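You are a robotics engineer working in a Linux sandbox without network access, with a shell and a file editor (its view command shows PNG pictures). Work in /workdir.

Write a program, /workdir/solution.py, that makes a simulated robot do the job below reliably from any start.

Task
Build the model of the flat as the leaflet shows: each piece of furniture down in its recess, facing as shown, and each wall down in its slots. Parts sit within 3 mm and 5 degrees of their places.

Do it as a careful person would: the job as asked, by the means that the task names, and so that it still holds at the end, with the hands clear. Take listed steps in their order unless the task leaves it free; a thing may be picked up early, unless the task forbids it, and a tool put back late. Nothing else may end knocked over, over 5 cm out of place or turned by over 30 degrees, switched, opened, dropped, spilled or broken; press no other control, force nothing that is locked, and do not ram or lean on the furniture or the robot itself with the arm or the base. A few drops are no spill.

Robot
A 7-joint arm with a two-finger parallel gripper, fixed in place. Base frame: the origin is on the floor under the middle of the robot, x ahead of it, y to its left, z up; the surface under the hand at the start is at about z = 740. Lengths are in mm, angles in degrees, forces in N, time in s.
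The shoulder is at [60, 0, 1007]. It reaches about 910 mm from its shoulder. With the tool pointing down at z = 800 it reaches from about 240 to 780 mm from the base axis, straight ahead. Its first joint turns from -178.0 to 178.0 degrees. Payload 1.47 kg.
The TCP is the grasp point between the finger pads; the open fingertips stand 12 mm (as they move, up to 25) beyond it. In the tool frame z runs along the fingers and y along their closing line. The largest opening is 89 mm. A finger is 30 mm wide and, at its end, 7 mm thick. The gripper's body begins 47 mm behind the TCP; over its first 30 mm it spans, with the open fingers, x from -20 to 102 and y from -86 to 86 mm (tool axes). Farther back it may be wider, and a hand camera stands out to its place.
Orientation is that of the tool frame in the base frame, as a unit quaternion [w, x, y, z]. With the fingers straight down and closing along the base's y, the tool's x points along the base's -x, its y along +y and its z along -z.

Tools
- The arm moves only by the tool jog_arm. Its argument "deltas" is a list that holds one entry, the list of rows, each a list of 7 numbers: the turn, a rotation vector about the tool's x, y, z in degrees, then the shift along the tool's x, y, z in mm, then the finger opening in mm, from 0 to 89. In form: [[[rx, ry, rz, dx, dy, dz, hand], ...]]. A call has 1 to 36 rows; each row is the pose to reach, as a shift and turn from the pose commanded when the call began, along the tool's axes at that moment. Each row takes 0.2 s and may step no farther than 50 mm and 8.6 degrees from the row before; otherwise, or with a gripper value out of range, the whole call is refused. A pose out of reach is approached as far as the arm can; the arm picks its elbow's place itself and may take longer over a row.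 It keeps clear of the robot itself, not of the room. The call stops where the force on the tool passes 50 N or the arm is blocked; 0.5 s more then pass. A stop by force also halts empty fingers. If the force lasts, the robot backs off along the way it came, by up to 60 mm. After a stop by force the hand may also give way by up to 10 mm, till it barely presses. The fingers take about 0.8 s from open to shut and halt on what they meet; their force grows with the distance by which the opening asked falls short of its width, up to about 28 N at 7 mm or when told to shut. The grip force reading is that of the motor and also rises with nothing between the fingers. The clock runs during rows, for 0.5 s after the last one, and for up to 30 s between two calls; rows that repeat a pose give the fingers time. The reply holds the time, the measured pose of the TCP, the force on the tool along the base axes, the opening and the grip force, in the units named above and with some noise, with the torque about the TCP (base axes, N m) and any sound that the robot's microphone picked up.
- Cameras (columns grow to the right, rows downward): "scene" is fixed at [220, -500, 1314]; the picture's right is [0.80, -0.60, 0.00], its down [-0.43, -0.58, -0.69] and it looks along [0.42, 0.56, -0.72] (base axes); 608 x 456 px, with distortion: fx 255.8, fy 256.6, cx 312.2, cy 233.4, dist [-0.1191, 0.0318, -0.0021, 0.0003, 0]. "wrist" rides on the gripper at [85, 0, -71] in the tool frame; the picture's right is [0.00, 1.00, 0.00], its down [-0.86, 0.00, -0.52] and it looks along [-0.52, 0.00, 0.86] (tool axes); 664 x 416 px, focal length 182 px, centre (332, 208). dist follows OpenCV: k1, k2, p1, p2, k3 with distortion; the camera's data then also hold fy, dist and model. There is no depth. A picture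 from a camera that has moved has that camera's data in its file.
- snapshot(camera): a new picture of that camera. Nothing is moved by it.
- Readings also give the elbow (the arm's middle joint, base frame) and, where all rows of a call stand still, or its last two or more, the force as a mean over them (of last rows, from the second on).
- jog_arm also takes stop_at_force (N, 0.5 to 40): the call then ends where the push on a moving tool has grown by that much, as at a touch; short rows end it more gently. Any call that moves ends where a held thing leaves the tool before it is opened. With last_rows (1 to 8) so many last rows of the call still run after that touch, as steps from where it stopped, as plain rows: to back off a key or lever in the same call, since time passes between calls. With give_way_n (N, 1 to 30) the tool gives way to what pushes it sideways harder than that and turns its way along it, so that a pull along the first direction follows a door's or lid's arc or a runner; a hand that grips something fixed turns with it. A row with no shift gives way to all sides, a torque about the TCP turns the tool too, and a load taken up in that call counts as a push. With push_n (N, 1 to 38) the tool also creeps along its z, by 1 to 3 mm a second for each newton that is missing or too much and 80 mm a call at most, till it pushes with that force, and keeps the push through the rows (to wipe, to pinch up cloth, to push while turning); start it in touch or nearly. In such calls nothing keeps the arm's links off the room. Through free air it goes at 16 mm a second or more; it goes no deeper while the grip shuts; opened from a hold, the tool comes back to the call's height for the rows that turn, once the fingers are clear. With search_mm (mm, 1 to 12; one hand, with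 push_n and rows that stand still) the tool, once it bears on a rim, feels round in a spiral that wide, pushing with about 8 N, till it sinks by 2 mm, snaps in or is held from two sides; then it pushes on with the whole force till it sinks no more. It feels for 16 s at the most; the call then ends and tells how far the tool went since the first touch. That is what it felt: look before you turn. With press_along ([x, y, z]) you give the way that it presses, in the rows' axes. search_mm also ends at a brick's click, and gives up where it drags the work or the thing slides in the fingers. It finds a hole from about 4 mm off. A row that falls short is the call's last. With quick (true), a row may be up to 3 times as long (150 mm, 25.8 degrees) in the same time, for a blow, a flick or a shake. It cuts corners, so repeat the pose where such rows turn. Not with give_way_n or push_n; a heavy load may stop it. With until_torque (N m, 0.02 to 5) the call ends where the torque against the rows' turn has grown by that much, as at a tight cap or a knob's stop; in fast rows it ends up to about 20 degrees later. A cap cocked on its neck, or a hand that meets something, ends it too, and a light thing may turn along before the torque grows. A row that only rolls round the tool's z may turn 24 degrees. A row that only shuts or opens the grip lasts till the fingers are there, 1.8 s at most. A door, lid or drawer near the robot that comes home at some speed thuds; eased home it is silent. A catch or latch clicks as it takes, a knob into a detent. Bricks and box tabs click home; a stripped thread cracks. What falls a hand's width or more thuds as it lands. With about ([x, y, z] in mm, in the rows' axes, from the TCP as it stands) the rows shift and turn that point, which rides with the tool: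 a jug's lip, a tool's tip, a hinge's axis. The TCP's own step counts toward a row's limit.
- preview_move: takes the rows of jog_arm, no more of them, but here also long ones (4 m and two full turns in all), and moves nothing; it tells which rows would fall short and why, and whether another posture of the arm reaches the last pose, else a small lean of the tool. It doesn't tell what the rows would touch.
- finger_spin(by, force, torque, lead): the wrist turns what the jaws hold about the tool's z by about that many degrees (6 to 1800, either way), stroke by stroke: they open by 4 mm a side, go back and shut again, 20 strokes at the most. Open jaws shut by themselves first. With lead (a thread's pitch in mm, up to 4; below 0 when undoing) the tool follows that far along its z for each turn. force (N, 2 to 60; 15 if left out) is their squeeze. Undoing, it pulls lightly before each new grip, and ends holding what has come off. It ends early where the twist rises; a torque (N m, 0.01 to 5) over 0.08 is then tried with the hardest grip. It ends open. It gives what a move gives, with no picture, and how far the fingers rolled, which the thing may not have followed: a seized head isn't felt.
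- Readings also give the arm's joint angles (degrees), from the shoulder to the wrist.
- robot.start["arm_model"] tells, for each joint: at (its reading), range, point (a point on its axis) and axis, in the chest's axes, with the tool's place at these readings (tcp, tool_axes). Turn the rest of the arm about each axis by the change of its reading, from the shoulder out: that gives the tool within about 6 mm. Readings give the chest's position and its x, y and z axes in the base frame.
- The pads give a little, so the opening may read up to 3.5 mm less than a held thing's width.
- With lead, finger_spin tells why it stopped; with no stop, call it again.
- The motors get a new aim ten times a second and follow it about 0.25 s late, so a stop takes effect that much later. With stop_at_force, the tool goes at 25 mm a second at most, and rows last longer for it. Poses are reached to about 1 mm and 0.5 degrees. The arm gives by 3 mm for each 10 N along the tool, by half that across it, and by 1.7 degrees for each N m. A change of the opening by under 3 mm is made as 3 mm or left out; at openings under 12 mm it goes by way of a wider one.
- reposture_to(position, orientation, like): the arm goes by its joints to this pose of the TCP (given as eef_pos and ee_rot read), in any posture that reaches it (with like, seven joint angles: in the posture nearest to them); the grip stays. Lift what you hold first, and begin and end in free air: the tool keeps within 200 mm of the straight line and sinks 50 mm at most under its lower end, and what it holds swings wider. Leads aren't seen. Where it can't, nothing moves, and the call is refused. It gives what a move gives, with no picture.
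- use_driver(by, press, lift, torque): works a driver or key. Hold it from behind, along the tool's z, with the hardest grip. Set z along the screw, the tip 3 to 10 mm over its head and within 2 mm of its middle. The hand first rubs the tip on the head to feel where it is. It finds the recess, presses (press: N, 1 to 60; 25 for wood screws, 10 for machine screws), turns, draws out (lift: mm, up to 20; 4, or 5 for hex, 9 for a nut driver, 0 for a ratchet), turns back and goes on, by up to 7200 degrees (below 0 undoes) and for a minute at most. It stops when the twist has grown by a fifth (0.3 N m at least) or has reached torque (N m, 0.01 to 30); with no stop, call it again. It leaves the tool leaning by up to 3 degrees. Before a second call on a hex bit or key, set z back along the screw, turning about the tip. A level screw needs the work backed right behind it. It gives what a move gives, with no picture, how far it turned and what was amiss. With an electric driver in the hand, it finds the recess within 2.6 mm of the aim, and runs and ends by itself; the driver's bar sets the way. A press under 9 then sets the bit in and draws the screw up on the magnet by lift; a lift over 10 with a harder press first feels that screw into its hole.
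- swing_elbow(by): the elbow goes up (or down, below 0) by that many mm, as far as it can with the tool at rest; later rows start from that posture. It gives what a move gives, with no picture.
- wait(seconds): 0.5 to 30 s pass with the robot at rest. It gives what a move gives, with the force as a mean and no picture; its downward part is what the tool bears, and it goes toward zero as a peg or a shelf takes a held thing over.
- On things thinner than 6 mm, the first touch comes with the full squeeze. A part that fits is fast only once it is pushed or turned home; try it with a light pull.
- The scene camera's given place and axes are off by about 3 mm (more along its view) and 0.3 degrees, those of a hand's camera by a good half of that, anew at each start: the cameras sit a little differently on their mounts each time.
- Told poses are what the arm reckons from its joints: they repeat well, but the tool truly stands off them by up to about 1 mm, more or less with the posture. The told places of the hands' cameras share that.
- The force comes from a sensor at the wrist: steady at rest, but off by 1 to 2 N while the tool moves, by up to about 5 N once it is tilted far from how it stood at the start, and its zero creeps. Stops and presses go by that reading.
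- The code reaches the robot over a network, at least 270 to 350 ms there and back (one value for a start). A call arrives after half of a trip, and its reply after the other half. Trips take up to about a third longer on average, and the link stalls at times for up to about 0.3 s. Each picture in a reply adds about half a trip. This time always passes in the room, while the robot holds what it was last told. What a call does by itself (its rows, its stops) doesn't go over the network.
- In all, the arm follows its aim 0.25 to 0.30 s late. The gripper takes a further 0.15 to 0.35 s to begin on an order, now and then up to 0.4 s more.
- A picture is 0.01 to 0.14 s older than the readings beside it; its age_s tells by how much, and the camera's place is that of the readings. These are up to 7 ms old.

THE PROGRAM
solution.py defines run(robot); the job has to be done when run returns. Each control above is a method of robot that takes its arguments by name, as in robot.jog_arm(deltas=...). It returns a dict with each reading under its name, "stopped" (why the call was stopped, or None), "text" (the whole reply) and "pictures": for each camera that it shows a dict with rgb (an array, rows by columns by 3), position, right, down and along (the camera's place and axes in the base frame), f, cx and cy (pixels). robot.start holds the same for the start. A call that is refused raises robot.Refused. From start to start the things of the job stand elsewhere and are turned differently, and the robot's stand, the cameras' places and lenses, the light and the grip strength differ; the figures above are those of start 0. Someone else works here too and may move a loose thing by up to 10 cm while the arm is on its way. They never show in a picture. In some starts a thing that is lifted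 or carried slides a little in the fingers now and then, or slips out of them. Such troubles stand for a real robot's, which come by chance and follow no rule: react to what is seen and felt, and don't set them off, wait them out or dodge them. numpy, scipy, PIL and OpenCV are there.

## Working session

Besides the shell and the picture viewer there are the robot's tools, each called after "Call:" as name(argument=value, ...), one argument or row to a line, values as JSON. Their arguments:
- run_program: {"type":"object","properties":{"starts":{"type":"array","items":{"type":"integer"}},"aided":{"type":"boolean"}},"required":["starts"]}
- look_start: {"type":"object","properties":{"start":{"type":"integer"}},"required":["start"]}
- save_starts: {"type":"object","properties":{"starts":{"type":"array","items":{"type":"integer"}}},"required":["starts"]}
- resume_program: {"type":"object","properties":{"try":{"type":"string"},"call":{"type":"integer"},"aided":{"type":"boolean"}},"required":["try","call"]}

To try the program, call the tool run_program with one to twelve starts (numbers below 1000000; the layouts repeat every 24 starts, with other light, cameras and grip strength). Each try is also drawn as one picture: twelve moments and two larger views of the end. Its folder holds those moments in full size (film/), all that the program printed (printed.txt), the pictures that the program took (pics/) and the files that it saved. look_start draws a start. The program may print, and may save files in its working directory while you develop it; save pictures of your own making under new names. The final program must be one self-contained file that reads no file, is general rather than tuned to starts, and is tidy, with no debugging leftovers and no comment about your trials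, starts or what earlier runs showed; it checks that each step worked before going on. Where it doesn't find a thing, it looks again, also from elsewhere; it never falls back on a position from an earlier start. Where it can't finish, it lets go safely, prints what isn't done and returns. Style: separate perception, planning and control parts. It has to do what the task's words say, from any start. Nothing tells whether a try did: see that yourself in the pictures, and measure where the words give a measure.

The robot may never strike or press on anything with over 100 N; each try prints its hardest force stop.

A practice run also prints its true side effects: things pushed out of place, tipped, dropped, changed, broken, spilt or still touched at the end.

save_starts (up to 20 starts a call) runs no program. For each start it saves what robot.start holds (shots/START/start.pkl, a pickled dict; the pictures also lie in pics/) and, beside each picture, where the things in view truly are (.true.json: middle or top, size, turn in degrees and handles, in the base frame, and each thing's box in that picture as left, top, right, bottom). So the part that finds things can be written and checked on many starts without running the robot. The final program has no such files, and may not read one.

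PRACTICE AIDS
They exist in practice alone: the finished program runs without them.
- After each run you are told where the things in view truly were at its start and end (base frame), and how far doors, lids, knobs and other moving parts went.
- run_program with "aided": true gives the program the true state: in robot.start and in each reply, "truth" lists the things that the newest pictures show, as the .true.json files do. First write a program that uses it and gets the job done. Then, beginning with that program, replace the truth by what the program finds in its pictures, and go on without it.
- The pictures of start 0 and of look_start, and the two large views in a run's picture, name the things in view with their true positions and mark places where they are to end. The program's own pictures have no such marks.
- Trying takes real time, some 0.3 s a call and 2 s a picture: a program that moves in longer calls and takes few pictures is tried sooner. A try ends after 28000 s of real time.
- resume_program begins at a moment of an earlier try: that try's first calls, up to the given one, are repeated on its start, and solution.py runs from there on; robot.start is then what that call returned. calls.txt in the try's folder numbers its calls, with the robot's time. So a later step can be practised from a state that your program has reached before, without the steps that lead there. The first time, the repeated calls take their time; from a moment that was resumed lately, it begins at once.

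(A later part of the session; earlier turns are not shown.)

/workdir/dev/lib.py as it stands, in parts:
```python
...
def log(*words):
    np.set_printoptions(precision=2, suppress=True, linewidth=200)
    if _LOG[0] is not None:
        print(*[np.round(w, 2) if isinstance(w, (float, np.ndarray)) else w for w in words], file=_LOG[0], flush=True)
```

```bash
cd /workdir && python3 dev/t43.py 28 29 30 31 32 33 34 35 37 2>&1 | grep -v "fallen\|places" | cut -c1-200; cat /tmp/o.py; cat dev/x_dropw.py; cat dev/x_rec.py; cat dev/resume_all.py
```

```text
28 long inner wall 5 pts [[409.0, 601.0, 767.0]] => 22 s (0.79, np.float64(0.95), array([-0.41, -0.91, -0.07]), array([-0.25, -0.02, -0.6 ]))
29 long inner wall 5 pts [[251.0, 593.0, 757.0]] => 19 s (0.79, np.float64(0.81), array([ 0.  , -0.7 , -0.71]), array([ 0.31,  0.19, -0.17]))
30 side wall 5 pts [[288.0, 750.0, 767.0]] => 19 s (0.98, np.float64(0.97), array([-0.  ,  1.  ,  0.01]), array([-0.01, -0.04, -0.43]))
31 balcony wall 5 pts [[95.0, 538.0, 772.0]] => 25 s (0.89, np.float64(0.88), array([ 0., -1.,  0.]), array([0., 0., 0.]))
32 back wall 5 pts [[402.0, 567.0, 782.0]] => 20 s (0.84, np.float64(0.92), array([-0.04, -1.  , -0.07]), array([ 0.56, -0.51, -0.48]))
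33 short inner wall 5 pts [[519.0, -160.0, 767.0], [538.0, 110.0, 777.0]] => 12 s (0.82, np.float64(0.98), array([-0.04, -0.95, -0.3 ]), array([ 0.08, -0.71, -0.8 ]))
34 side wall 5 pts [[491.0, -24.0, 792.0]] => 17 s (0.93, np.float64(0.9), array([0.23, 0.  , 0.97]), array([-0.08,  0.19,  0.12]))
35 entrance wall 5 pts [[385.0, 273.0, 772.0]] => 21 s (0.75, np.float64(0.92), array([-0.1 , -0.95,  0.31]), array([-0.02,  0.64,  0.22]))
37 back wall 4 pts [[631.0, 45.0, 782.0]] => 18 s (0.87, np.float64(0.66), array([-0.37,  0.65,  0.66]), array([-0.46,  0.12,  0.17]))
_F = {353: 0.63, 407: 0.15, 459: 0.59, 486: 0.67, 428: 0.81, 454: 0.79, 480: 0.82, 531: 0.93}
_LIMIT = 900


# ---- development: let go of a wall somewhere on its real route, to practise finding it again
_seat, _dropped = Builder.seat, []
def _seat2(self):
    arm, scene, part, seat = self.arm, self.scene, self.move.part, self.move.seat
    if _dropped or not part.is_wall or part.name not in globals().get("_WHICH", part.name):
        return _seat(self)
    _dropped.append(part)
    side, height = way_in(part, seat, scene)
    goal = scene.plate @ shift(*side, part.depth + height) @ seat @ inverse(self.hold.pose)
    legs = route(arm.aim, arm.joints, goal, hand_boxes(arm.opening) + self.load(), scene.obstacles())
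    f = globals().get("_F", {}).get(_RESUME_CALL) or np.random.default_rng(int(__import__("os").getpid() * 7 + _time.time_ns() % 100003)).uniform(0.1, 0.95)
    for straight, pose in legs:
        if straight:
            arm.go(pose)
        else:
            arm.reposture(tool_at(arm.joints + f * (posture(pose) - arm.joints))); break
    log("  DROP", part.name, round(f, 3), untwist(inverse(scene.plate) @ arm.pose @ self.hold.pose))
    ask = arm.ask
    try:
        arm.set_opening(arm.opening + 8)
    except Trouble:
        pass
    arm.set_opening(ask)
    raise Trouble("dropped on purpose")
Builder.seat = _seat2
if globals().get("_ONLY_LOOK"):
    def _seek2(self, part):
        x, y, _ = carry(inverse(self.scene.table), self.scene.lost[part][:3, 3])
        self.look_down_on([(x - 50, y + 30), (x + 50, y - 50)], 290)
        p = carry(self.scene.table, [x, y, 60])
        for yaw in (30, 150, 270): self.look_at(p[None], 270, from_side((self.scene.table @ turn(z=yaw))[:3, 0], 35))
        raise _Enough()
    Builder.seek = _seek2
def _build_w(self):
    self.survey()
    first = next(p for p in WALLS if p not in self.scene.seated)
    self.install(PARTS[:PARTS.index(first) + 1])
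Builder.build = _build_w


# ---- development recorder
import pickle, sys as _sys, traceback, time as _time
_REC = dict(views=[], fits=[], states=[])
_fit_pose, _look, _run, _step = fit_pose, Arm.look, run, Builder.step
_names = {id(p.shape): p.name for p in PARTS}
_calls = [0]
class _P(pickle.Pickler):
    def persistent_id(self, o):
        return o.name if isinstance(o, Part) else None
def _dump(b):
    import io
    f = io.BytesIO()
    _P(f).dump(dict(scene=b.scene.__dict__, tone=b.tone, faced=b.faced, fallen=b.fallen, mount=b.arm.mount, offsets=b.arm.offsets, aim=b.arm.aim, ask=b.arm.ask))
    return f.getvalue()
class _Enough(BaseException): pass
def _step2(self, part):
    if _time.time() - _T0 > globals().get("_LIMIT", 3300): raise _Enough()
    if self.hold is None:
        _REC["states"].append((_calls[0], part.name, _dump(self))); log("  @call", _calls[0], "cpu", round(_time.process_time()), "wall", round(_time.time() - _T0))
    return _step(self, part)
def _look2(self, camera="wrist"):
    v = _look(self, camera)
    if camera == "wrist":
        v.index = len(_REC["views"]); _REC["views"].append(dict(told=v.told, opening=self.opening, mount=self.mount, focal=v.focal, centre=v.centre, call=_calls[0]))
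        log("  view", v.index) if _VIEWLOG else None
    return v
_VIEWLOG = True
_TRUTH, _B = [None], [None]
_update, _hinit, _binit = Hold.update, Hold.__init__, Builder.__init__
def _say_truth(h, view):
    T = _TRUTH[0]
    if not T: return
    T = T["things"] if isinstance(T, dict) else T
    t = [t for t in T if t["name"][6:] == h.part.name]
    if not t: return log("  TRUTH none")
    t = t[0]; _REC.setdefault("truth", {})[view.index] = t; P = view.tool @ h.pose; c = carry(P, h.part.shape.hull.centres[0])
    log("  TRUTH-est in tool axes", (np.array(t["centre"]) - c) @ view.tool[:3, :3], "yaw", round(wrap(t["yaw"] - heading(P)), 1), "tilt", t["tilt"], "est", round(lean(P), 1), "h", t["foot_top_z"][1] - t["foot_top_z"][0])
def _update2(self, view, screens):
    _REC.setdefault("holds", []).append((self.part.name, view.index, self.pose.copy(), True, (screens.axes, screens.centres, screens.halves)))
    r = _update(self, view, screens); _say_truth(self, view); return r
def _hinit2(self, part, pose, opening, view, screens):
    _REC.setdefault("holds", []).append((part.name, view.index, pose.copy(), None, (screens.axes, screens.centres, screens.halves)))
    _hinit(self, part, pose, opening, view, screens); _say_truth(self, view)
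Hold.update, Hold.__init__ = _update2, _hinit2
_survey = Builder.survey
def _survey2(self):
    blob = globals().get("_RESUME")
    if blob is None: return _survey(self)
    import io, base64
    class U(pickle.Unpickler):
        def persistent_load(s, n): return [p for p in PARTS if p.name == n][0]
    d = U(io.BytesIO(base64.b64decode(blob))).load()
    self.scene = Scene(d["scene"]["table"], d["scene"]["plate"]); self.scene.__dict__.update(d["scene"])
    self.tone, self.faced, self.fallen = d["tone"], d["faced"], d["fallen"]
    self.arm.mount, self.arm.offsets, self.arm.aim, self.arm.ask = d["mount"], d["offsets"], d["aim"], d["ask"]
    _calls[0] = _RESUME_CALL
Builder.survey = _survey2
def fit_pose(shape, pose, views, slack, screens=Boxes(), *a, **k):
    f = _fit_pose(shape, pose, views, slack, screens, *a, **k)
    names = [fr.name for fr in traceback.extract_stack()][-6:-1]
    if "spot" not in names and "examine_both_ways" not in names:
        _REC["fits"].append(dict(name=_names.get(id(shape), type(shape).__name__), by=names, views=[getattr(v, "index", None) for v in views], pose=pose, out=f.pose, share=f.share, screens=(screens.axes, screens.centres, screens.halves)))
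    return f
Arm.look, Builder.step = _look2, _step2
class _Counting:
    def __init__(self, r): self._r = r
    def __getattr__(self, k):
        a = getattr(self._r, k)
        if k in ("start", "Refused"): return a
        def f(*x, **y):
            _calls[0] += 1
            r = a(*x, **y)
            if k == "snapshot": _TRUTH[0] = r.get("truth")
            return r
        return f
def run(robot):
    global _T0
    _T0 = _time.time(); _LOG[0] = open("log.txt", "w")
    try:
        _run(_Counting(robot))
    except _Enough:
        log("TROUBLE out of time")
    except BaseException:
        log(traceback.format_exc()); raise
    finally:
        pickle.dump(_REC, open("rec.pkl", "wb"))
# python3 dev/resume_all.py RUN ... : writes /tmp/res.py holding the wall-stage states of these runs, chosen by the robot's time
import sys,pickle,base64,lzma,re
S={}
for run in sys.argv[1:]:
    d=pickle.load(open(f'/workdir/runs/{run}/rec.pkl','rb'))
    T={int(l.split()[0]):float(l.split()[1]) for l in open(f'/workdir/runs/{run}/calls.txt') if re.match(r'\d+ ',l)}
    for c,n,b in d['states']:
        if 'wall' in n: S[T[c]]=(c,b); print(run[-2:],c,n[:5],end='; ')
z=base64.b64encode(lzma.compress(pickle.dumps(S))).decode()
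open('/tmp/res.py','w').write(f'''
_ALL = "{z}"
_run3 = run
def run(robot):
    global _RESUME, _RESUME_CALL
    import lzma, base64
    S = pickle.loads(lzma.decompress(base64.b64decode(_ALL)))
    _RESUME_CALL, b = S[min(S, key=lambda t: abs(t - robot.start["time"]))]
    _RESUME = base64.b64encode(b)
    _run3(robot)
''')
```

Call:
resume_program(
  try="027_start49",
  call=353,
)

```text
start 49: the program ran to its end; ended at 873 s after 91 calls; force stops 0; side effects: none; picture: runs/038_start49/film.png
truly, at the start (base frame, mm): model sofa middle [305.0, 166.0, 757.0], turned 152.0 degrees; model coffee table middle [682.0, 117.0, 751.0], turned -157.0 degrees; model tv unit middle [441.0, 130.0, 765.0], turned -102.0 degrees; model bed middle [609.0, 36.0, 760.0], turned -16.0 degrees; model bathtub middle [510.0, -22.0, 754.0], turned 83.0 degrees; model washstand middle [699.0, 443.0, 760.0], turned -161.0 degrees; model desk middle [552.0, 138.0, 765.0], turned -121.0 degrees; model kitchen island middle [512.0, 270.0, 761.0], turned -145.0 degrees; model kitchen counter middle [709.0, 274.0, 761.0], turned -128.0 degrees; model larder middle [489.0, 513.0, 783.0], turned 91.0 degrees; model wardrobe middle [595.0, 324.0, 781.0], turned -170.0 degrees; model long inner wall middle [187.0, 651.0, 798.0], turned 33.0 degrees; model short inner wall middle [209.0, 618.0, 798.0], turned 33.0 degrees; model entrance wall middle [144.0, 719.0, 798.0], turned 33.0 degrees; model side wall middle [165.0, 685.0, 798.0], turned 33.0 degrees; model back wall middle [100.0, 786.0, 798.0], turned 33.0 degrees
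truly, at the end (base frame, mm): model sofa middle [289.0, 346.0, 778.0], turned -135.0 degrees; model coffee table middle [236.0, 398.0, 773.0], turned -112.0 degrees; model tv unit middle [181.0, 446.0, 786.0], turned 45.0 degrees; model bed middle [470.0, 369.0, 781.0], turned -45.0 degrees; model bathtub middle [365.0, 252.0, 775.0], turned 45.0 degrees; model washstand middle [299.0, 285.0, 781.0], turned 135.0 degrees; model desk middle [449.0, 431.0, 786.0], turned -45.0 degrees; model kitchen island middle [285.0, 504.0, 782.0], turned 135.0 degrees; model kitchen counter middle [344.0, 535.0, 782.0], turned -45.0 degrees; model larder middle [398.0, 448.0, 804.0], turned -135.0 degrees; model wardrobe middle [401.0, 303.0, 802.0], turned 135.0 degrees; model long inner wall middle [356.0, 377.0, 805.0], turned 45.0 degrees; model short inner wall middle [209.0, 618.0, 798.0], turned 33.0 degrees; model entrance wall middle [144.0, 719.0, 798.0], turned 33.0 degrees; model side wall middle [165.0, 685.0, 798.0], turned 33.0 degrees; model back wall middle [100.0, 786.0, 798.0], turned 33.0 degrees
Not in place: short inner wall, side wall, entrance wall, balcony wall, back wall
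```

```bash
cd /workdir && grep -v "view\|@call" runs/038_start49/log.txt | cut -c1-190 | head -70
```

```text
long inner wall
  move long inner wall seat 0.6
  sight [-0.    0.   -0.2  -0.84 -0.36  0.  ] 0.7 0.99
  sight [-0.    0.    0.1  -0.02 -0.01 -0.  ] 0.82 0.98
  grip 5.9 of 6.0 [-0.03 -0.18 -0.02] tilt 0.36 [ -3.13   0.   104.62]
  hold ref 46
  wall hold -0.17 0.98
  DROP long inner wall 0.63 [ -0.4   -0.28  85.71 -70.49  59.83 120.47]
TROUBLE dropped on purpose
long inner wall
  in rack [ -0.     0.    -0.93 -12.14  -0.82  -0.  ] 0.2 0.34
  rack [(np.float64(0.33), np.float64(0.22)), (np.float64(0.33), np.float64(0.24)), (np.float64(0.38), np.float64(0.28))]
  in rack [ -0.     0.    -0.93 -12.14  -0.82  -0.  ] 0.2 0.34
   places [(np.float64(0.41), 373.0, 465.0, 782.0)]
   fallen 0.9 0.97 0.18 0
   fallen 0.9 0.97 0.18 0
  seated 0.7 0.89 0.8 3906 up 1.5 0.9
  seated 0.5 0.93 0.79 5166 up 1.3 0.93
  seated 0.2 0.93 0.97 1039 up 1.7 0.96
  found again long inner wall [ -0.01  -0.11  40.15 308.41 479.22 802.99]
  move long inner wall aside 0.5
  grip 5.9 of 6.0 [ 0.15 -0.18  0.04] tilt 0.16 [-3.14  0.   94.6 ]
  hold ref 44
    stop: stopped in row 9: the force on the tool changed by as much as was asked; the commanded pose now lies on the ro [ 0.3 -0.2 -0.1]
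  rack 0 0.2 [ 0.3 -0.2 -0.1]
kitchen counter
  seated 1.1 0.92 0.9 3609 up 1.4 0.92
kitchen island
  seated 0.2 0.95 0.93 3156 up 1.1 0.95
tv unit
  seated 0.6 0.73 0.94 1251 up 2.7 0.81
coffee table
  seated 0.2 1.0 0.97 1072 up -0.2 1.0
sofa
  seated 0.2 0.79 0.89 3402 up 0.6 0.8
desk
  seated 0.7 0.84 0.78 969 up 1.1 0.84
washstand
  seated 0.2 0.85 0.76 1033 up 1.1 0.85
bathtub
  seated 0.6 0.89 0.8 1696 up 0.1 0.88
bed
  seated 0.3 0.74 0.89 3423 up 1.4 0.73
wardrobe
  seated 0.2 0.76 0.89 2323 up 0.8 0.79
larder
  seated 0.7 0.84 0.96 3709 up 0.2 0.84
long inner wall
  in rack [ 0.    0.   -0.    0.22  0.41 -0.  ] 0.81 0.9
  found again long inner wall [   0.01   -0.01 -147.28  187.26  651.26  747.94]
  move long inner wall seat 0.6
  sight [ 0.    0.    0.01 -0.28 -0.25 -0.  ] 0.74 0.98
  sight [ 0.    0.    0.   -0.   -0.01 -0.  ] 0.84 0.98
  grip 5.9 of 6.0 [ 0.08 -0.2   0.05] tilt 0.11 [ -3.15   0.   104.62]
  hold ref 46
  wall hold -0.04 1.0
  wall hold -0.88 0.98
  plate [ 0.13 -0.04  0.05 -0.07  0.03 -0.07] 328 0.99
  wall hold -0.07 1.0
  plate [ 0.07  0.03 -0.01 -0.13 -0.32 -0.22] 199 0.99
    stop: stopped in row 18: the force on the tool changed by as much as was asked; the commanded pose now lies on the r [ 0.  -0.3  0. ]
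  insert 0.1 [-0.01 -0.1   0.    0.54 -0.29  0.12] [-0.08 -0.01  0.61]
  seated 0.5 0.9 0.94 3435 up 0.8 0.9
```

View /workdir/runs/038_start49/film.png

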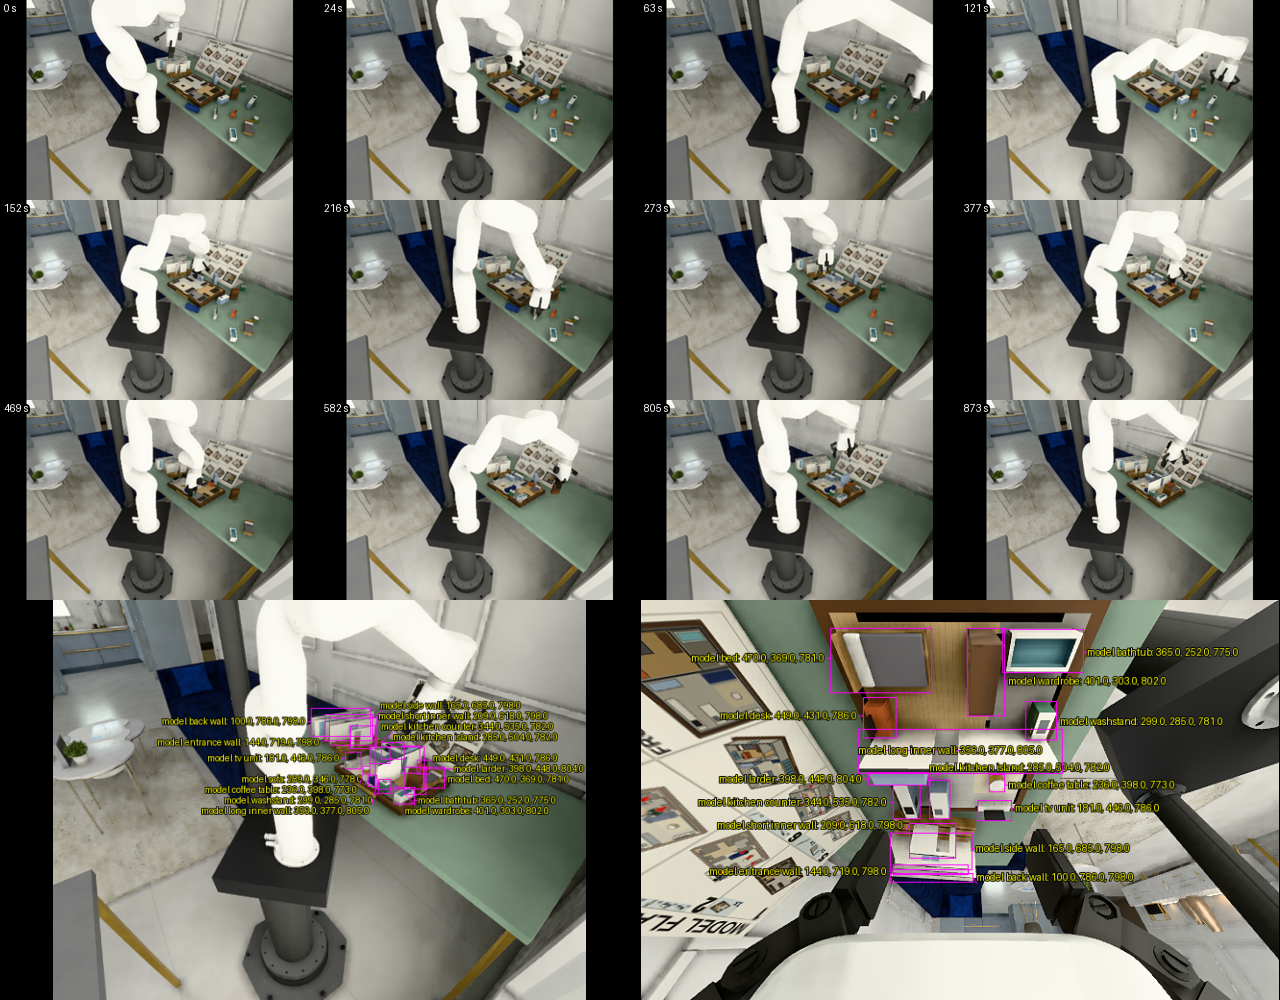

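Call:
resume_program(
  try="027_start49",
  call=459,
)

```text
start 49: the program ran to its end; ended at 1060 s after 68 calls; force stops 0; side effects: none; picture: runs/039_start49/film.png
truly, at the start (base frame, mm): model sofa middle [305.0, 166.0, 757.0], turned 152.0 degrees; model coffee table middle [682.0, 117.0, 751.0], turned -157.0 degrees; model tv unit middle [441.0, 130.0, 765.0], turned -102.0 degrees; model bed middle [609.0, 36.0, 760.0], turned -16.0 degrees; model bathtub middle [510.0, -22.0, 754.0], turned 83.0 degrees; model washstand middle [699.0, 443.0, 760.0], turned -161.0 degrees; model desk middle [552.0, 138.0, 765.0], turned -121.0 degrees; model kitchen island middle [512.0, 270.0, 761.0], turned -145.0 degrees; model kitchen counter middle [709.0, 274.0, 761.0], turned -128.0 degrees; model larder middle [489.0, 513.0, 783.0], turned 91.0 degrees; model wardrobe middle [595.0, 324.0, 781.0], turned -170.0 degrees; model long inner wall middle [187.0, 651.0, 798.0], turned 33.0 degrees; model short inner wall middle [209.0, 618.0, 798.0], turned 33.0 degrees; model entrance wall middle [144.0, 719.0, 798.0], turned 33.0 degrees; model side wall middle [165.0, 685.0, 798.0], turned 33.0 degrees; model back wall middle [100.0, 786.0, 798.0], turned 33.0 degrees
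truly, at the end (base frame, mm): model sofa middle [289.0, 346.0, 778.0], turned -135.0 degrees; model coffee table middle [236.0, 398.0, 773.0], turned -112.0 degrees; model tv unit middle [181.0, 446.0, 786.0], turned 45.0 degrees; model bed middle [470.0, 369.0, 781.0], turned -45.0 degrees; model bathtub middle [365.0, 252.0, 775.0], turned 45.0 degrees; model washstand middle [299.0, 285.0, 781.0], turned 135.0 degrees; model desk middle [449.0, 431.0, 786.0], turned -45.0 degrees; model kitchen island middle [286.0, 504.0, 782.0], turned 135.0 degrees; model kitchen counter middle [344.0, 535.0, 782.0], turned -45.0 degrees; model larder middle [398.0, 448.0, 804.0], turned -135.0 degrees; model wardrobe middle [401.0, 303.0, 802.0], turned 135.0 degrees; model long inner wall middle [356.0, 377.0, 805.0], turned 45.0 degrees; model short inner wall middle [369.0, 307.0, 805.0], turned -45.0 degrees; model entrance wall middle [223.0, 510.0, 805.0], turned 45.0 degrees; model side wall middle [439.0, 294.0, 805.0], turned -135.0 degrees; model back wall middle [100.0, 786.0, 798.0], turned 33.0 degrees
Not in place: balcony wall, back wall
```

Call:
resume_program(
  try="027_start49",
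  call=486,
)

```text
start 49: the program ran to its end; ended at 943 s after 9 calls; force stops 0; side effects: none; picture: runs/040_start49/film.png
truly, at the start (base frame, mm): model sofa middle [305.0, 166.0, 757.0], turned 152.0 degrees; model coffee table middle [682.0, 117.0, 751.0], turned -157.0 degrees; model tv unit middle [441.0, 130.0, 765.0], turned -102.0 degrees; model bed middle [609.0, 36.0, 760.0], turned -16.0 degrees; model bathtub middle [510.0, -22.0, 754.0], turned 83.0 degrees; model washstand middle [699.0, 443.0, 760.0], turned -161.0 degrees; model desk middle [552.0, 138.0, 765.0], turned -121.0 degrees; model kitchen island middle [512.0, 270.0, 761.0], turned -145.0 degrees; model kitchen counter middle [709.0, 274.0, 761.0], turned -128.0 degrees; model larder middle [489.0, 513.0, 783.0], turned 91.0 degrees; model wardrobe middle [595.0, 324.0, 781.0], turned -170.0 degrees; model long inner wall middle [187.0, 651.0, 798.0], turned 33.0 degrees; model short inner wall middle [209.0, 618.0, 798.0], turned 33.0 degrees; model entrance wall middle [144.0, 719.0, 798.0], turned 33.0 degrees; model side wall middle [165.0, 685.0, 798.0], turned 33.0 degrees; model back wall middle [100.0, 786.0, 798.0], turned 33.0 degrees
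truly, at the end (base frame, mm): model sofa middle [289.0, 346.0, 778.0], turned -135.0 degrees; model coffee table middle [236.0, 398.0, 773.0], turned -112.0 degrees; model desk middle [449.0, 431.0, 786.0], turned -45.0 degrees; model kitchen island middle [286.0, 504.0, 782.0], turned 135.0 degrees; model kitchen counter middle [344.0, 535.0, 782.0], turned -45.0 degrees; model larder middle [398.0, 448.0, 804.0], turned -135.0 degrees; model wardrobe middle [401.0, 303.0, 802.0], turned 135.0 degrees; model long inner wall middle [356.0, 377.0, 805.0], turned 45.0 degrees; model short inner wall middle [369.0, 307.0, 805.0], turned -45.0 degrees; model entrance wall middle [223.0, 510.0, 805.0], turned 45.0 degrees; model side wall middle [439.0, 294.0, 805.0], turned -135.0 degrees; model back wall middle [100.0, 786.0, 798.0], turned 33.0 degrees; model balcony wall middle [244.0, 315.0, 805.0], turned -45.0 degrees; wall holder middle [155.0, 702.0, 754.0], turned -57.0 degrees; model base middle [331.0, 402.0, 753.0], turned -45.0 degrees
Not in place: back wall
```

Call:
resume_program(
  try="027_start53",
  call=454,
)

```text
start 53: the program ran to its end; ended at 1039 s after 92 calls; force stops 0; side effects: none; picture: runs/041_start53/film.png
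truly, at the start (base frame, mm): model sofa middle [370.0, -189.0, 757.0], turned -113.0 degrees; model coffee table middle [278.0, -143.0, 751.0], turned 141.0 degrees; model tv unit middle [295.0, -18.0, 765.0], turned -101.0 degrees; model bed middle [475.0, -324.0, 760.0], turned -83.0 degrees; model bathtub middle [498.0, -236.0, 754.0], turned -153.0 degrees; model washstand middle [303.0, -333.0, 760.0], turned 21.0 degrees; model desk middle [626.0, -413.0, 765.0], turned -39.0 degrees; model kitchen island middle [496.0, -167.0, 761.0], turned 3.0 degrees; model kitchen counter middle [652.0, -257.0, 761.0], turned -147.0 degrees; model larder middle [444.0, -504.0, 783.0], turned -150.0 degrees; model wardrobe middle [342.0, -427.0, 781.0], turned -55.0 degrees; model long inner wall middle [515.0, 339.0, 798.0], turned 18.0 degrees; model short inner wall middle [527.0, 301.0, 798.0], turned 18.0 degrees; model entrance wall middle [490.0, 415.0, 798.0], turned 18.0 degrees; model side wall middle [502.0, 377.0, 798.0], turned 18.0 degrees; model back wall middle [466.0, 491.0, 798.0], turned 18.0 degrees
truly, at the end (base frame, mm): model sofa middle [399.0, 40.0, 778.0], turned -180.0 degrees; model coffee table middle [398.0, 115.0, 773.0], turned -39.0 degrees; model tv unit middle [393.0, 187.0, 786.0], turned 0.0 degrees; model bed middle [543.0, -72.0, 781.0], turned -90.0 degrees; model bathtub middle [386.0, -80.0, 775.0], turned 0.0 degrees; model washstand middle [363.0, -10.0, 781.0], turned 90.0 degrees; model desk middle [588.0, -10.0, 778.0], turned -76.0 degrees; model kitchen island middle [508.0, 155.0, 782.0], turned 90.0 degrees; model kitchen counter middle [572.0, 135.0, 782.0], turned -90.0 degrees; model larder middle [548.0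, 35.0, 804.0], turned 180.0 degrees; model wardrobe middle [448.0, -69.0, 802.0], turned 90.0 degrees; model long inner wall middle [468.0, 15.0, 805.0], turned 0.0 degrees; model short inner wall middle [428.0, -44.0, 805.0], turned -90.0 degrees; model entrance wall middle [490.0, 415.0, 798.0], turned 18.0 degrees; model side wall middle [468.0, -103.0, 805.0], turned 180.0 degrees; model back wall middle [466.0, 491.0, 798.0], turned 18.0 degrees
Not in place: entrance wall, balcony wall, back wall
```

Call:
resume_program(
  try="027_start53",
  call=480,
)

```text
start 53: the program ran to its end; ended at 1052 s after 82 calls; force stops 0; side effects: none; picture: runs/042_start53/film.png
truly, at the start (base frame, mm): model sofa middle [370.0, -189.0, 757.0], turned -113.0 degrees; model coffee table middle [278.0, -143.0, 751.0], turned 141.0 degrees; model tv unit middle [295.0, -18.0, 765.0], turned -101.0 degrees; model bed middle [475.0, -324.0, 760.0], turned -83.0 degrees; model bathtub middle [498.0, -236.0, 754.0], turned -153.0 degrees; model washstand middle [303.0, -333.0, 760.0], turned 21.0 degrees; model desk middle [626.0, -413.0, 765.0], turned -39.0 degrees; model kitchen island middle [496.0, -167.0, 761.0], turned 3.0 degrees; model kitchen counter middle [652.0, -257.0, 761.0], turned -147.0 degrees; model larder middle [444.0, -504.0, 783.0], turned -150.0 degrees; model wardrobe middle [342.0, -427.0, 781.0], turned -55.0 degrees; model long inner wall middle [515.0, 339.0, 798.0], turned 18.0 degrees; model short inner wall middle [527.0, 301.0, 798.0], turned 18.0 degrees; model entrance wall middle [490.0, 415.0, 798.0], turned 18.0 degrees; model side wall middle [502.0, 377.0, 798.0], turned 18.0 degrees; model back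 wall middle [466.0, 491.0, 798.0], turned 18.0 degrees
truly, at the end (base frame, mm): model sofa middle [399.0, 40.0, 778.0], turned -180.0 degrees; model coffee table middle [398.0, 115.0, 773.0], turned -39.0 degrees; model tv unit middle [393.0, 173.0, 778.0], turned 0.0 degrees; model bed middle [543.0, -72.0, 781.0], turned -90.0 degrees; model bathtub middle [386.0, -80.0, 775.0], turned 0.0 degrees; model kitchen island middle [508.0, 155.0, 782.0], turned 90.0 degrees; model kitchen counter middle [572.0, 135.0, 782.0], turned -90.0 degrees; model larder middle [548.0, 35.0, 804.0], turned -180.0 degrees; model wardrobe middle [448.0, -69.0, 802.0], turned 90.0 degrees; model long inner wall middle [468.0, 15.0, 805.0], turned 0.0 degrees; model short inner wall middle [428.0, -44.0, 805.0], turned -90.0 degrees; model entrance wall middle [468.0, 203.0, 805.0], turned 0.0 degrees; model side wall middle [468.0, -103.0, 805.0], turned 0.0 degrees; model back wall middle [466.0, 491.0, 798.0], turned 18.0 degrees; model balcony wall middle [478.0, 453.0, 798.0], turned 18.0 degrees; model base middle [468.0, 50.0, 753.0], turned -90.0 degrees
Not in place: balcony wall, back wall
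```

```bash
cd /workdir && cat > dev/s.sh <<'E'
#!/bin/bash
# short log of runs
for n in "$@"; do f=$(ls -d /workdir/runs/0${n}_*|head -1); echo "== $f"; grep -v "view\|@call\|hold ref\|  plate \|stop: \|  sight\|wall hold\|  ways" $f/log.txt | sed 's/np.float64//g' | awk '/^[a-z ]+$/ {name=$0; next} /  seated/ {printf "%s:%s/%s ", name, $2, $7; s=1; next} {if (s) print ""; s=0; print}' | cut -c1-330; echo; done
E
chmod +x dev/s.sh; dev/s.sh 39 40 41 42
```

```text
== /workdir/runs/039_start49
  move balcony wall seat 5.0
  grip 5.9 of 6.0 [ 0.04 -0.29  0.14] tilt 19.94 [-48.41   0.   103.14]
  DROP balcony wall 0.59 [  -0.88    3.11   31.71 -157.21    7.94  136.5 ]
TROUBLE dropped on purpose
  in rack [ 3.   -0.   -0.07 27.95  1.24  0.02] 0.21 0.24
  rack [((0.56), (0.19)), ((0.48), (0.19)), ((0.42), (0.21))]
  in rack [ 3.   -0.   -0.07 27.95  1.24  0.02] 0.21 0.24
   places [((0.65), 81.0, 550.0, 772.0)]
   fallen 0.84 0.91 1.45 96
   fallen 0.84 0.91 1.45 96
balcony wall:0.3/0.3 
  found again balcony wall [ 94.43 -16.15  -6.02  52.63 625.77 768.27]
TROUBLE the balcony wall can't be reached
  in rack [ -6.     0.    -0.09 -12.76  -1.8    0.07] 0.52 0.08
  rack [((0.73), (0.12)), ((0.79), (0.41)), ((0.54), (0.19))]
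  in rack [ -6.     0.    -0.09 -12.76  -1.8    0.07] 0.52 0.08
   places [((0.66), 74.0, 555.0, 772.0)]
   fallen 0.85 0.9 1.39 96
   fallen 0.85 0.9 1.39 96
balcony wall:0.8/0.4 
  found again balcony wall [ 94.47 -16.15  -6.04  52.81 625.35 768.35]
TROUBLE the balcony wall can't be reached
  in rack [ -6.     0.    -0.01 -11.84  -1.81   0.07] 0.52 0.09
  rack [((0.8), (0.43)), ((0.72), (0.1)), ((0.36), (0.16))]
  in rack [ -6.     0.    -0.01 -11.84  -1.81   0.07] 0.52 0.09
   places [((0.66), 74.0, 555.0, 772.0)]
   fallen 0.85 0.9 1.39 96
   fallen 0.85 0.9 1.39 96
balcony wall:0.5/-0.1 
  found again balcony wall [ 94.44 -16.14  -6.06  52.71 625.58 768.21]
TROUBLE the balcony wall can't be reached

== /workdir/runs/040_start49
TROUBLE the back wall can't be reached
  in rack [ 0.   -0.   -0.06  0.2   0.67 -0.  ] 0.96 0.96
  found again back wall [   0.01   -0.01 -147.34  100.93  785.66  747.92]
TROUBLE the back wall can't be reached
  in rack [-0.    0.   -0.06  0.22  0.7  -0.  ] 0.96 0.96
  found again back wall [   0.01   -0.   -147.34  100.93  785.62  747.92]
TROUBLE the back wall can't be reached

== /workdir/runs/041_start53
  move side wall seat 2.0
  grip 5.9 of 6.0 [0.38 0.12 0.04] tilt 0.16 [23.99  0.   94.63]
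  DROP side wall 0.79 [ -0.15  -0.2   94.08  75.07  48.05 116.05]
TROUBLE dropped on purpose
  in rack [ -3.    -0.03   1.02 -15.49  -0.09   0.02] 0.38 0.65
  rack [((0.49), (0.28)), ((0.3), (0.17)), ((0.4), (0.25))]
  in rack [ -3.    -0.03   1.02 -15.49  -0.09   0.02] 0.38 0.65
   places [((0.65), 517.0, -19.0, 787.0)]
   fallen 0.82 0.92 0.29 42
   fallen 0.82 0.92 0.29 42
side wall:0.0/6.3 side wall:1.0/1.2 side wall:0.6/-0.4 side wall:0.6/0.9 side wall:0.5/14.3 
  found again side wall [ -27.21  -57.68 -166.48  590.11  -47.79  773.32]
  move side wall aside 2.4
  grip 5.9 of 6.0 [ 0.44 -0.5   0.01] tilt 42.06 [  0.    0.  104.6]
  rack 0 0.4 [ 0.5  0.3 -0.3]
kitchen counter:1.6/0.8 kitchen island:1.4/0.2 tv unit:0.5/-0.2 coffee table:0.7/-0.9 sofa:0.5/-0.6 desk:0.8/7.8 washstand:0.3/0.6 bathtub:0.3/-0.2 bed:1.3/1.2 wardrobe:0.4/0.4 larder:0.7/-0.3 long inner wall:0.7/-0.3 short inner wall:0.5/0.8 
  in rack [ 0.   -0.    0.07  0.32 -0.33  0.  ] 0.95 0.95
  found again side wall [ -0.     0.01  17.85 527.11 301.66 747.89]
  move side wall seat 1.9
  grip 5.9 of 6.0 [0.02 0.15 0.06] tilt 0.0 [23.99  0.   94.63]
  insert -0.5 [ 0.21 -0.26 -0.18  0.71 -0.01 -0.66] [ 0.13 -0.46  0.53]
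side wall:0.4/0.2 

== /workdir/runs/042_start53
  move entrance wall seat 0.9
  grip 5.9 of 6.0 [ 0.4  -0.02  0.  ] tilt 0.16 [  1.29   0.   104.63]
  DROP entrance wall 0.82 [  -0.3    -0.24   93.22 -189.09   12.78   67.36]
TROUBLE dropped on purpose
  in rack [ 3.    0.    0.02  9.3  -0.8   0.02] 0.39 0.1
  rack [((0.46), (0.15)), ((0.37), (0.2)), ((0.37), (0.07))]
  in rack [ 3.    0.    0.02  9.3  -0.8   0.02] 0.39 0.1
   places [((0.6), 410.0, 228.0, 782.0)]
   fallen 0.71 0.8 0.55 43
   fallen 0.71 0.8 0.55 43
entrance wall:1.4/1.3 entrance wall:0.4/1.1 entrance wall:1.6/2.3 
  found again entrance wall [ 42.86   1.34   3.48 489.09 255.32 741.1 ]
  move entrance wall aside 4.4
  grip 5.9 of 6.0 [ 0.71 -0.44  0.1 ] tilt 42.86 [-29.75   0.   104.6 ]
  rack 0 -0.4 [0.3 0.1 0.4]
kitchen counter:1.1/0.7 kitchen island:0.1/0.4 tv unit:2.8/5.2 coffee table:0.6/-1.0 sofa:0.4/-0.6 desk:1.0/1.2 washstand:0.3/0.2 bathtub:0.4/-0.6 bed:0.4/3.4 wardrobe:0.4/-0.1 larder:0.4/-0.3 long inner wall:0.5/-0.7 short inner wall:0.5/2.1 side wall:0.5/-0.6 
  in rack [ 0.    0.    0.11 -0.15 -0.16  0.  ] 0.77 0.97
  found again entrance wall [ -0.     0.01  17.88 526.61 301.68 747.89]
  move entrance wall seat 0.9
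  grip 5.9 of 6.0 [0.54 0.19 0.22] tilt 0.11 [  1.29   0.   104.63]
  insert -0.5 [ 0.05 -0.07  0.12  0.66 -0.09 -0.54] [ 0.49 -0.8   5.53]
entrance wall:0.2/4.4 
```

```bash
cd /workdir && diff /tmp/src_before_walls/e_planning.py src/e_planning.py; cat src/d_scene.py; cat dev/t11.py; cat dev/util.py
```

```text
194a195,198
>     @property
>     def rescues_wall(self):
>         return self.part.is_wall and self.seat is None
> 
206a211
> WALL_LEANS = list(itertools.product((0, -20, 20, -45, 45), (0, -12, 12, -24, 24, -35, 35), [0]))
209,211c214,216
< def grip_frames(part, pose):
<     """For each line along which the pads may close on the part: a frame under it, with y along
<     that line and x level, and the part's size in that frame."""
---
> def grip_frames(part, pose, from_any_side):
>     """For each line along which the pads may close on the part and each side that the hand may
>     come from: a frame with y along that line and z to that side, and the part's size in it."""
214c219,220
<     for closing in [turn(z=yaw)[:3, 0] for yaw in yaws] + [UP, -UP]:
---
>     sides = [way[2, :3] for way in FLAT_WAYS if way[2, :3] @ up > -0.5] if from_any_side else [up]
>     for closing, up in itertools.product([turn(z=yaw)[:3, 0] for yaw in yaws] + [UP, -UP], sides):
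254c260
<     if sunk or roll:
---
>     if sunk or roll and not part.is_wall:
265c271
<     for (base, size), (tilt, roll, yaw) in itertools.product(grip_frames(part, pose), leans):
---
>     for (base, size), (tilt, roll, yaw) in itertools.product(grip_frames(part, pose, leans is WALL_LEANS), leans):
295,298c301,303
< def approach_cost(tool, start, openings, obstacles, least):
<     """The cost of coming straight to this pose from the start, and the best of the openings for it."""
<     angles = posture(tool)
<     if angles is None or posture(start) is None:
---
> def approach_cost(stops, openings, obstacles, least):
>     """The cost of going straight from stop to stop, and the best of the openings for it."""
>     if any(posture(stop) is None for stop in stops):
300c305,306
<     best, poses = (np.inf, None), [start] + line(start, tool, 20)
---
>     best, angles = (np.inf, None), posture(stops[-1])
>     poses = stops[:1] + [pose for a, b in zip(stops, stops[1:]) for pose in line(a, b, 20)]
323c329
<         openings = sorted({min(WIDEST, move.span + 0.8 * move.skew + more) for more in (18, 12, 8)}, reverse=True)
---
>         openings = sorted({min(WIDEST, move.span + (0.4 if part.is_wall else 0.8) * move.skew + more) for more in (18, 12, 8)}, reverse=True)
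325,326c331,332
<         if not openings or move.skew > 1 and (openings[-1] == WIDEST
<                                               or part.shape.hull.at(tool @ inverse(move.grip)).gap(things, 5) < room):
---
>         if not openings or move.skew > 1 and not part.is_wall and (
>                 openings[-1] == WIDEST or part.shape.hull.at(tool @ inverse(move.grip)).gap(things, 5) < room):
328,329c334,336
<         start = raised(tool, 115) if part.is_wall else move.hover(pose, move.width)
<         cost, opening = approach_cost(tool, start, openings, things + floors.grown([0, 0, -6]), 2)
---
>         stops = [move.hover(pose, move.width), tool]
>         stops = [raised(stops[0], 90)] + stops if part.is_wall else stops
>         cost, opening = approach_cost(stops, openings, things + floors.grown([0, 0, -6]), 2)
335c342
<             if end[2, 2] > -0.4 or closed.at(end).gap(floors, 3) < 2:
---
>             if end[2, 2] > (0.05 if part.is_wall else -0.4) or closed.at(end).gap(floors, 3) < 2:
337c344
<             last, _ = approach_cost(end, raised(end, 115 if part.is_wall else 45),
---
>             last, _ = approach_cost([raised(end, 115 if part.is_wall else 45), end],
413a421,435
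> def plan_rack(part, scene):
>     """A move that puts a fallen wall into a free row of the rack: upright, or else on its end."""
>     taken = [scene.racked[other][1, 3] for other in scene.in_rack() if other is not part]
>     rows = [y for _, y in RACK_ROWS if all(abs(y - other) > 10 for other in taken)]
>     things = scene.parts(part) + LEAFLET_BULK.at(scene.leaflet)
>     for ways in ([np.eye(4)], [turn(y=90), turn(y=-90)]):
>         goals = [(abs(x) / 30, scene.rack @ shift(x, y) @ turn(z=yaw) @ resting(part.shape, way))
>                  for x, y, yaw, way in itertools.product((0, -25, 25, -50, 50), rows, (0, 180), ways)]
>         goals = [(cost, goal) for cost, goal in goals if part.shape.hull.at(goal).gap(things, 15) > 12]
>         move = plan_move(part, scene, goals, WALL_LEANS)
>         if move:
>             return move
>     return None
> 
> 
421,423c443,445
<     strays = [other for other in FURNITURE if other is not part and other in scene.loose
<               and not scene.on_table(other, scene.loose[other])]
<     move = next(filter(None, (plan_set_aside(other, scene) for other in strays)), None) or own_move()
---
>     strays = [other for other in scene.astray() if other is not part or part.is_wall]
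>     move = next(filter(None, ((plan_rack if other.is_wall else plan_set_aside)(other, scene)
>                               for other in strays)), None) or own_move()


# ======================================================================================
# Perception: what is known of the table
# ======================================================================================

TABLE_AREA = (-630, 630, -215, 485)
WHOLE_TABLE = (-660, 660, -260, 480)
TABLE_TOP = -PLATE_SIZE[2]
ROOM = Boxes.spanning((*TABLE_AREA, TABLE_TOP - 40, TABLE_TOP), (-900, 900, 490, 600, -100, 900),
                      (690, 800, -900, 600, -100, 900))
ROBOT_COLUMN = Boxes.spanning((-10, 130, -70, 70, 0, 1070))


@dataclass
class Scene:
    """Where things are. The table's frame is where the plate stood at first, and `flooring` is
    how its top looked then.

    A part is loose (with its pose), seated (with its pose on the plate), lost (with the pose
    in which it was last seen), in the hand, or not seen yet. Each wall has its place in the rack.
    `mishaps` are the poses of the hand in which it couldn't take hold.
    """
    table: np.ndarray
    plate: np.ndarray
    leaflet: np.ndarray = None
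    flooring: np.ndarray = None
    rack: np.ndarray = None
    loose: dict = field(default_factory=dict)
    seated: dict = field(default_factory=dict)
    lost: dict = field(default_factory=dict)
    racked: dict = field(default_factory=dict)
    mishaps: list = field(default_factory=list)
    surveyed: bool = False

    def poses(self):
        return {**self.loose, **{part: self.plate @ seat for part, seat in self.seated.items()}}

    def note(self, part, pose):
        """The part lies loose in this pose."""
        self.forget(part)
        self.loose[part] = pose

    def lose(self, part, pose):
        self.forget(part)
        self.lost[part] = pose

    def forget(self, part):
        for known in (self.loose, self.seated, self.lost):
            known.pop(part, None)

    def on_table(self, part, pose):
        """Whether the part rests squarely on the table in this pose."""
        underside = carry(inverse(self.table) @ pose, part.shape.hull.corners())[:, 2].min()
        return abs(underside - TABLE_TOP) < 3 and np.abs(pose[2, :3]).max() > 0.999

    def in_rack(self):
        """The walls that stand in their rows, or did when they were last seen."""
        known = {**self.loose, **self.lost}
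        return [part for part, place in self.racked.items()
                if part in known and abs((inverse(self.rack @ place) @ known[part])[1:3, 3]).max() < 4]

    def astray(self):
        """The loose parts that aren't where they could stay, the walls first."""
        return [part for part in WALLS + FURNITURE if part in self.loose and part not in self.in_rack()
                and (part.is_wall or not self.on_table(part, self.loose[part]))]

    def parts(self, *without):
        return sum((part.shape.blocks.at(pose) for part, pose in self.poses().items()
                    if part not in without), Boxes())

    def stands(self):
        return sum((boxes.at(pose) for boxes, pose in [(LEAFLET_BULK, self.leaflet), (RACK.blocks, self.rack)]
                    if pose is not None), Boxes())

    def floors(self):
        return ROOM.at(self.table) + PLATE.hull.at(self.plate)

    def screens(self, *without):
        """What may hide a thing from a camera."""
        return self.parts(*without) + self.stands() + PLATE.hull.grown(-0.05).at(self.plate)

    def obstacles(self):
        lost = [part.shape.blocks.at(pose) for part, pose in self.lost.items()]
        return sum(lost, self.parts() + self.stands() + self.floors() + ROBOT_COLUMN)

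    def unsure(self):
        """Where things may stand that haven't been seen yet, or have been moved since."""
        if not self.surveyed:
            return (Boxes.spanning((*TABLE_AREA, TABLE_TOP, TABLE_TOP + 110)).at(self.table)
                    + LEAFLET_BULK.grown(15).at(self.leaflet))
        floor = self.table[2, 3] + TABLE_TOP
        places = [(pose, 110, part.shape.size[2] - 12) for part, pose in {**self.loose, **self.lost}.items()
                  if not part.is_wall]
        places += [(pose, 170, 190) for part, pose in self.lost.items() if part.is_wall and part not in self.in_rack()]
        return Boxes.spanning(*[[*np.c_[pose[:2, 3] - reach, pose[:2, 3] + reach].ravel(), floor, floor + height]
                                for pose, reach, height in places])
from util import *
PL=json.load(open('dev/plates.json'))
def scene_of(s):
    x,y,yaw=PL[str(s)]; P=shift(x+1,y+1,767.3)@turn(z=yaw); sc=Scene(P,P); T=truth0(s)
    T['balcony wall']=between(T['entrance wall'],T['back wall'],.5)
    sc.loose={p:T[p.name] for p in PARTS}; sc.leaflet=sc.plate@shift(-40,265,-27.3)
    return sc
def play(sc,p,out,verbose=False):
    for k in range(6):
        m=plan_next(p,sc,turns_left(p.shape,sc.loose[p])==0)
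        if m is None: out.append(p.name+':NONE'); del sc.loose[p]; return
        tool=sc.loose[m.part]@m.approach
        if m.seat is None or m.cost>4 or verbose: out.append(f"{m.part.name[-12:]} {'aside' if m.seat is None else ''} c{m.cost:.1f} t{180-lean(tool):.0f}>{180-lean(m.goal@m.grip):.0f} sk{m.skew:.0f} w{m.width:.0f}/{m.opening:.0f}")
        if m.seat is not None: del sc.loose[p]; sc.seated[p]=m.seat; return
        sc.loose[m.part]=m.goal
if __name__=='__main__':
  for s in map(int,sys.argv[1:]):
    sc=scene_of(s); out=[]; t0=time.time()
    for p in PARTS: play(sc,p,out)
    print(s,round(time.time()-t0),' | '.join(out),flush=True)
import sys; sys.path.insert(0,'/workdir/dev')
from lib import *
import cam, json, glob, pickle, time
from mont import mont
np.set_printoptions(precision=2,suppress=True,linewidth=220)
def wview(p,opening=89,off=0,mount=np.eye(4)):
    v=View(dict(p,position=p['position']-off)); v.put_on_hand(opening,mount); return v
def draw(view,items,screens=Boxes(),scale=2):
    im=cv2.resize(view.rgb[:,:,::-1].copy(),None,fx=scale,fy=scale,interpolation=cv2.INTER_CUBIC)
    for sh,po in items:
        P=carry(po,sh.edge_points); P=P[view.sees(P,screens+sh.blocks.grown(-.05).at(po))]
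        for u in (view.project(P)+.5)*scale-.5: cv2.circle(im,(int(round(u[0]*16)),int(round(u[1]*16))),12,(0,0,255),-1,cv2.LINE_AA,4)
    return im
def face(view,pose,o,ex,ey,xr,yr,res,grid=True):
    xs=np.arange(xr[0],xr[1],res); ys=np.arange(yr[1],yr[0],-res)
    X=carry(pose,np.array(o)+xs[None,:,None]*np.array(ex)+ys[:,None,None]*np.array(ey))
    uv=view.project(X).astype('f4'); im=cv2.remap(view.rgb[:,:,::-1].copy(),uv[...,0],uv[...,1],cv2.INTER_CUBIC)
    if grid:
        for x in range(int(np.ceil(xr[0]/10))*10,int(xr[1])+1,10):
            for y in range(int(np.ceil(yr[0]/10))*10,int(yr[1])+1,10):
                cv2.drawMarker(im,(int(round((x-xr[0])/res)),int(round((yr[1]-y)/res))),(0,0,255) if x or y else (255,0,255),0,5)
    return im
def truth0(s):
    T={}
    for c in ['scene','wrist']:
        for t in json.load(open(f'/workdir/shots/{s%24}/pics/000_{c}.true.json'))['things']: T[t['name'][6:]]=shift(*t['centre'][:2],t['foot_top_z'][0])@turn(z=t['yaw'])
    return T
import re,os
def load_survey(run):
    f=f'/workdir/runs/{run}/survey.pkl'
    if os.path.exists(f): return pickle.load(open(f,'rb'))
    txt=open(f'/workdir/runs/{run}/printed.txt').read().strip().split('\n')
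    off=np.array(json.loads(txt[-1]))
    V=[wview(p,89,off) for p in cam.wrists(run)]
    sc=View(cam.load(f'/workdir/runs/{run}/pics/000_scene.png'))
    _,P0=find_plate(sc,766)
    P0=fit_pose(PLATE,P0,V[3:6],[.01,.01,3,8,8,.01],windows=(8,6,4,2)).pose
    vs=[];ss=[]
    for v in V:
        ft=fit_pose(PLATE,P0,[v],[1,1,1,5,5,5],windows=(5,3,2,1.5))
        if ft.count>300 and ft.share>.8: vs.append(v);ss.append(inverse(v.pose)@ft.pose)
    M,P=calibrate_mount(vs,ss,766)
    res=np.array([untwist(inverse(P)@v.told@M@s) for v,s in zip(vs,ss)])
    M2,P2=calibrate_mount(vs,ss,None)
    print(run,len(vs),untwist(M),untwist(P)[2:5],'rms',res.std(0),'free z',round(P2[2,3],2))
    for v in V: v.pose=v.told@M
    pickle.dump((V,sc,P),open(f,'wb')); return V,sc,P
RUNS=sorted(os.path.basename(d) for d in glob.glob('/workdir/runs/013_*'))
def layout(run): return int(run.split('start')[1])%24
class Rec:
    def __init__(self,run):
        self.run=run; d=pickle.load(open(f'/workdir/runs/{run}/rec.pkl','rb')); self.v=d['views']; self.fits=d['fits']; self.d=d
        self.files=sorted(glob.glob(f'/workdir/runs/{run}/pics/*wrist.png'),key=lambda f:int(os.path.basename(f).split('_')[0]))
        self.map={}
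        pos=np.array([json.load(open(f[:-4]+'.json'))['position'] for f in self.files])
        j=0
        for i,v in enumerate(self.v):
            dist=np.linalg.norm(pos[j:]-v['told'][:3,3],axis=1); ok=np.nonzero(dist<1.6)[0]
            k=j+ok[0]
            while k+1<len(pos) and np.linalg.norm(pos[k+1]-pos[k])<0.3 and False: k+=1
            self.map[i]=k; j=k+1
    def view(self,i):
        r=self.v[i]; p=cam.load(self.files[self.map[i]]); p['position']=r['told'][:3,3]
        v=View(p); v.told=r['told']; v.put_on_hand(r['opening'],r['mount'])
        if not hasattr(self,'tone'): self.tone=state(self.run,self.d['states'][0][0])[1]['tone']
        balance(v,self.tone); return v
BY={p.name:p for p in PARTS}
def crop(view,items,centre,half=60,scale=4,screens=Boxes(),dots=True):
    u=view.project(np.array([centre]))[0]; x0,y0=(u-half).astype(int)
    M=np.float32([[scale,0,(-x0+.5)*scale-.5],[0,scale,(-y0+.5)*scale-.5]])
    im=cv2.warpAffine(view.rgb[:,:,::-1].copy(),M,(2*half*scale,)*2,flags=cv2.INTER_CUBIC)
    for (sh,po),col in zip(items,[(0,0,255),(0,255,0),(255,0,255)]):
        P=carry(po,sh.edge_points); P=P[view.sees(P,screens+sum((s.blocks.grown(-.05).at(p) for s,p in items),Boxes()))]
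        for q in (view.project(P)-[x0,y0]+.5)*scale-.5: cv2.circle(im,(int(round(q[0]*16)),int(round(q[1]*16))),16,col,-1,cv2.LINE_AA,4)
    return im
def events(R):
    """per part: list of fits in order"""
    E=[];cur=None
    for f in R.fits:
        by=f['by']
        if f['name'] in BY and ('pick' in by or 'seat' in by):
            if cur is None or cur['name']!=f['name'] or ('sight' in by and cur['grip'] is not None): cur=dict(name=f['name'],sight=[],grip=None,hold=[],plate=[],seated=None); E.append(cur)
            if 'sight' in by: cur['sight'].append(f)
            elif by[-1]=='pick': cur['grip']=f
            elif by[-1]=='check_hold': cur['hold'].append(f)
            elif by[-1]=='seat': cur['seated']=f
        elif f['name']=='Assembly': cur['plate'].append(f)
    return [e for e in E if e['grip'] is not None]
def state(run,call):
    import io
    class U(pickle.Unpickler):
        def persistent_load(s,n): return BY[n]
    d=pickle.load(open(f'/workdir/runs/{run}/rec.pkl','rb'))
    s=[s for s in d['states'] if s[0]==call][0]; d=U(io.BytesIO(s[2])).load()
    sc=Scene(d['scene']['table'],d['scene']['plate']); sc.__dict__.update(d['scene']); return sc,d
```

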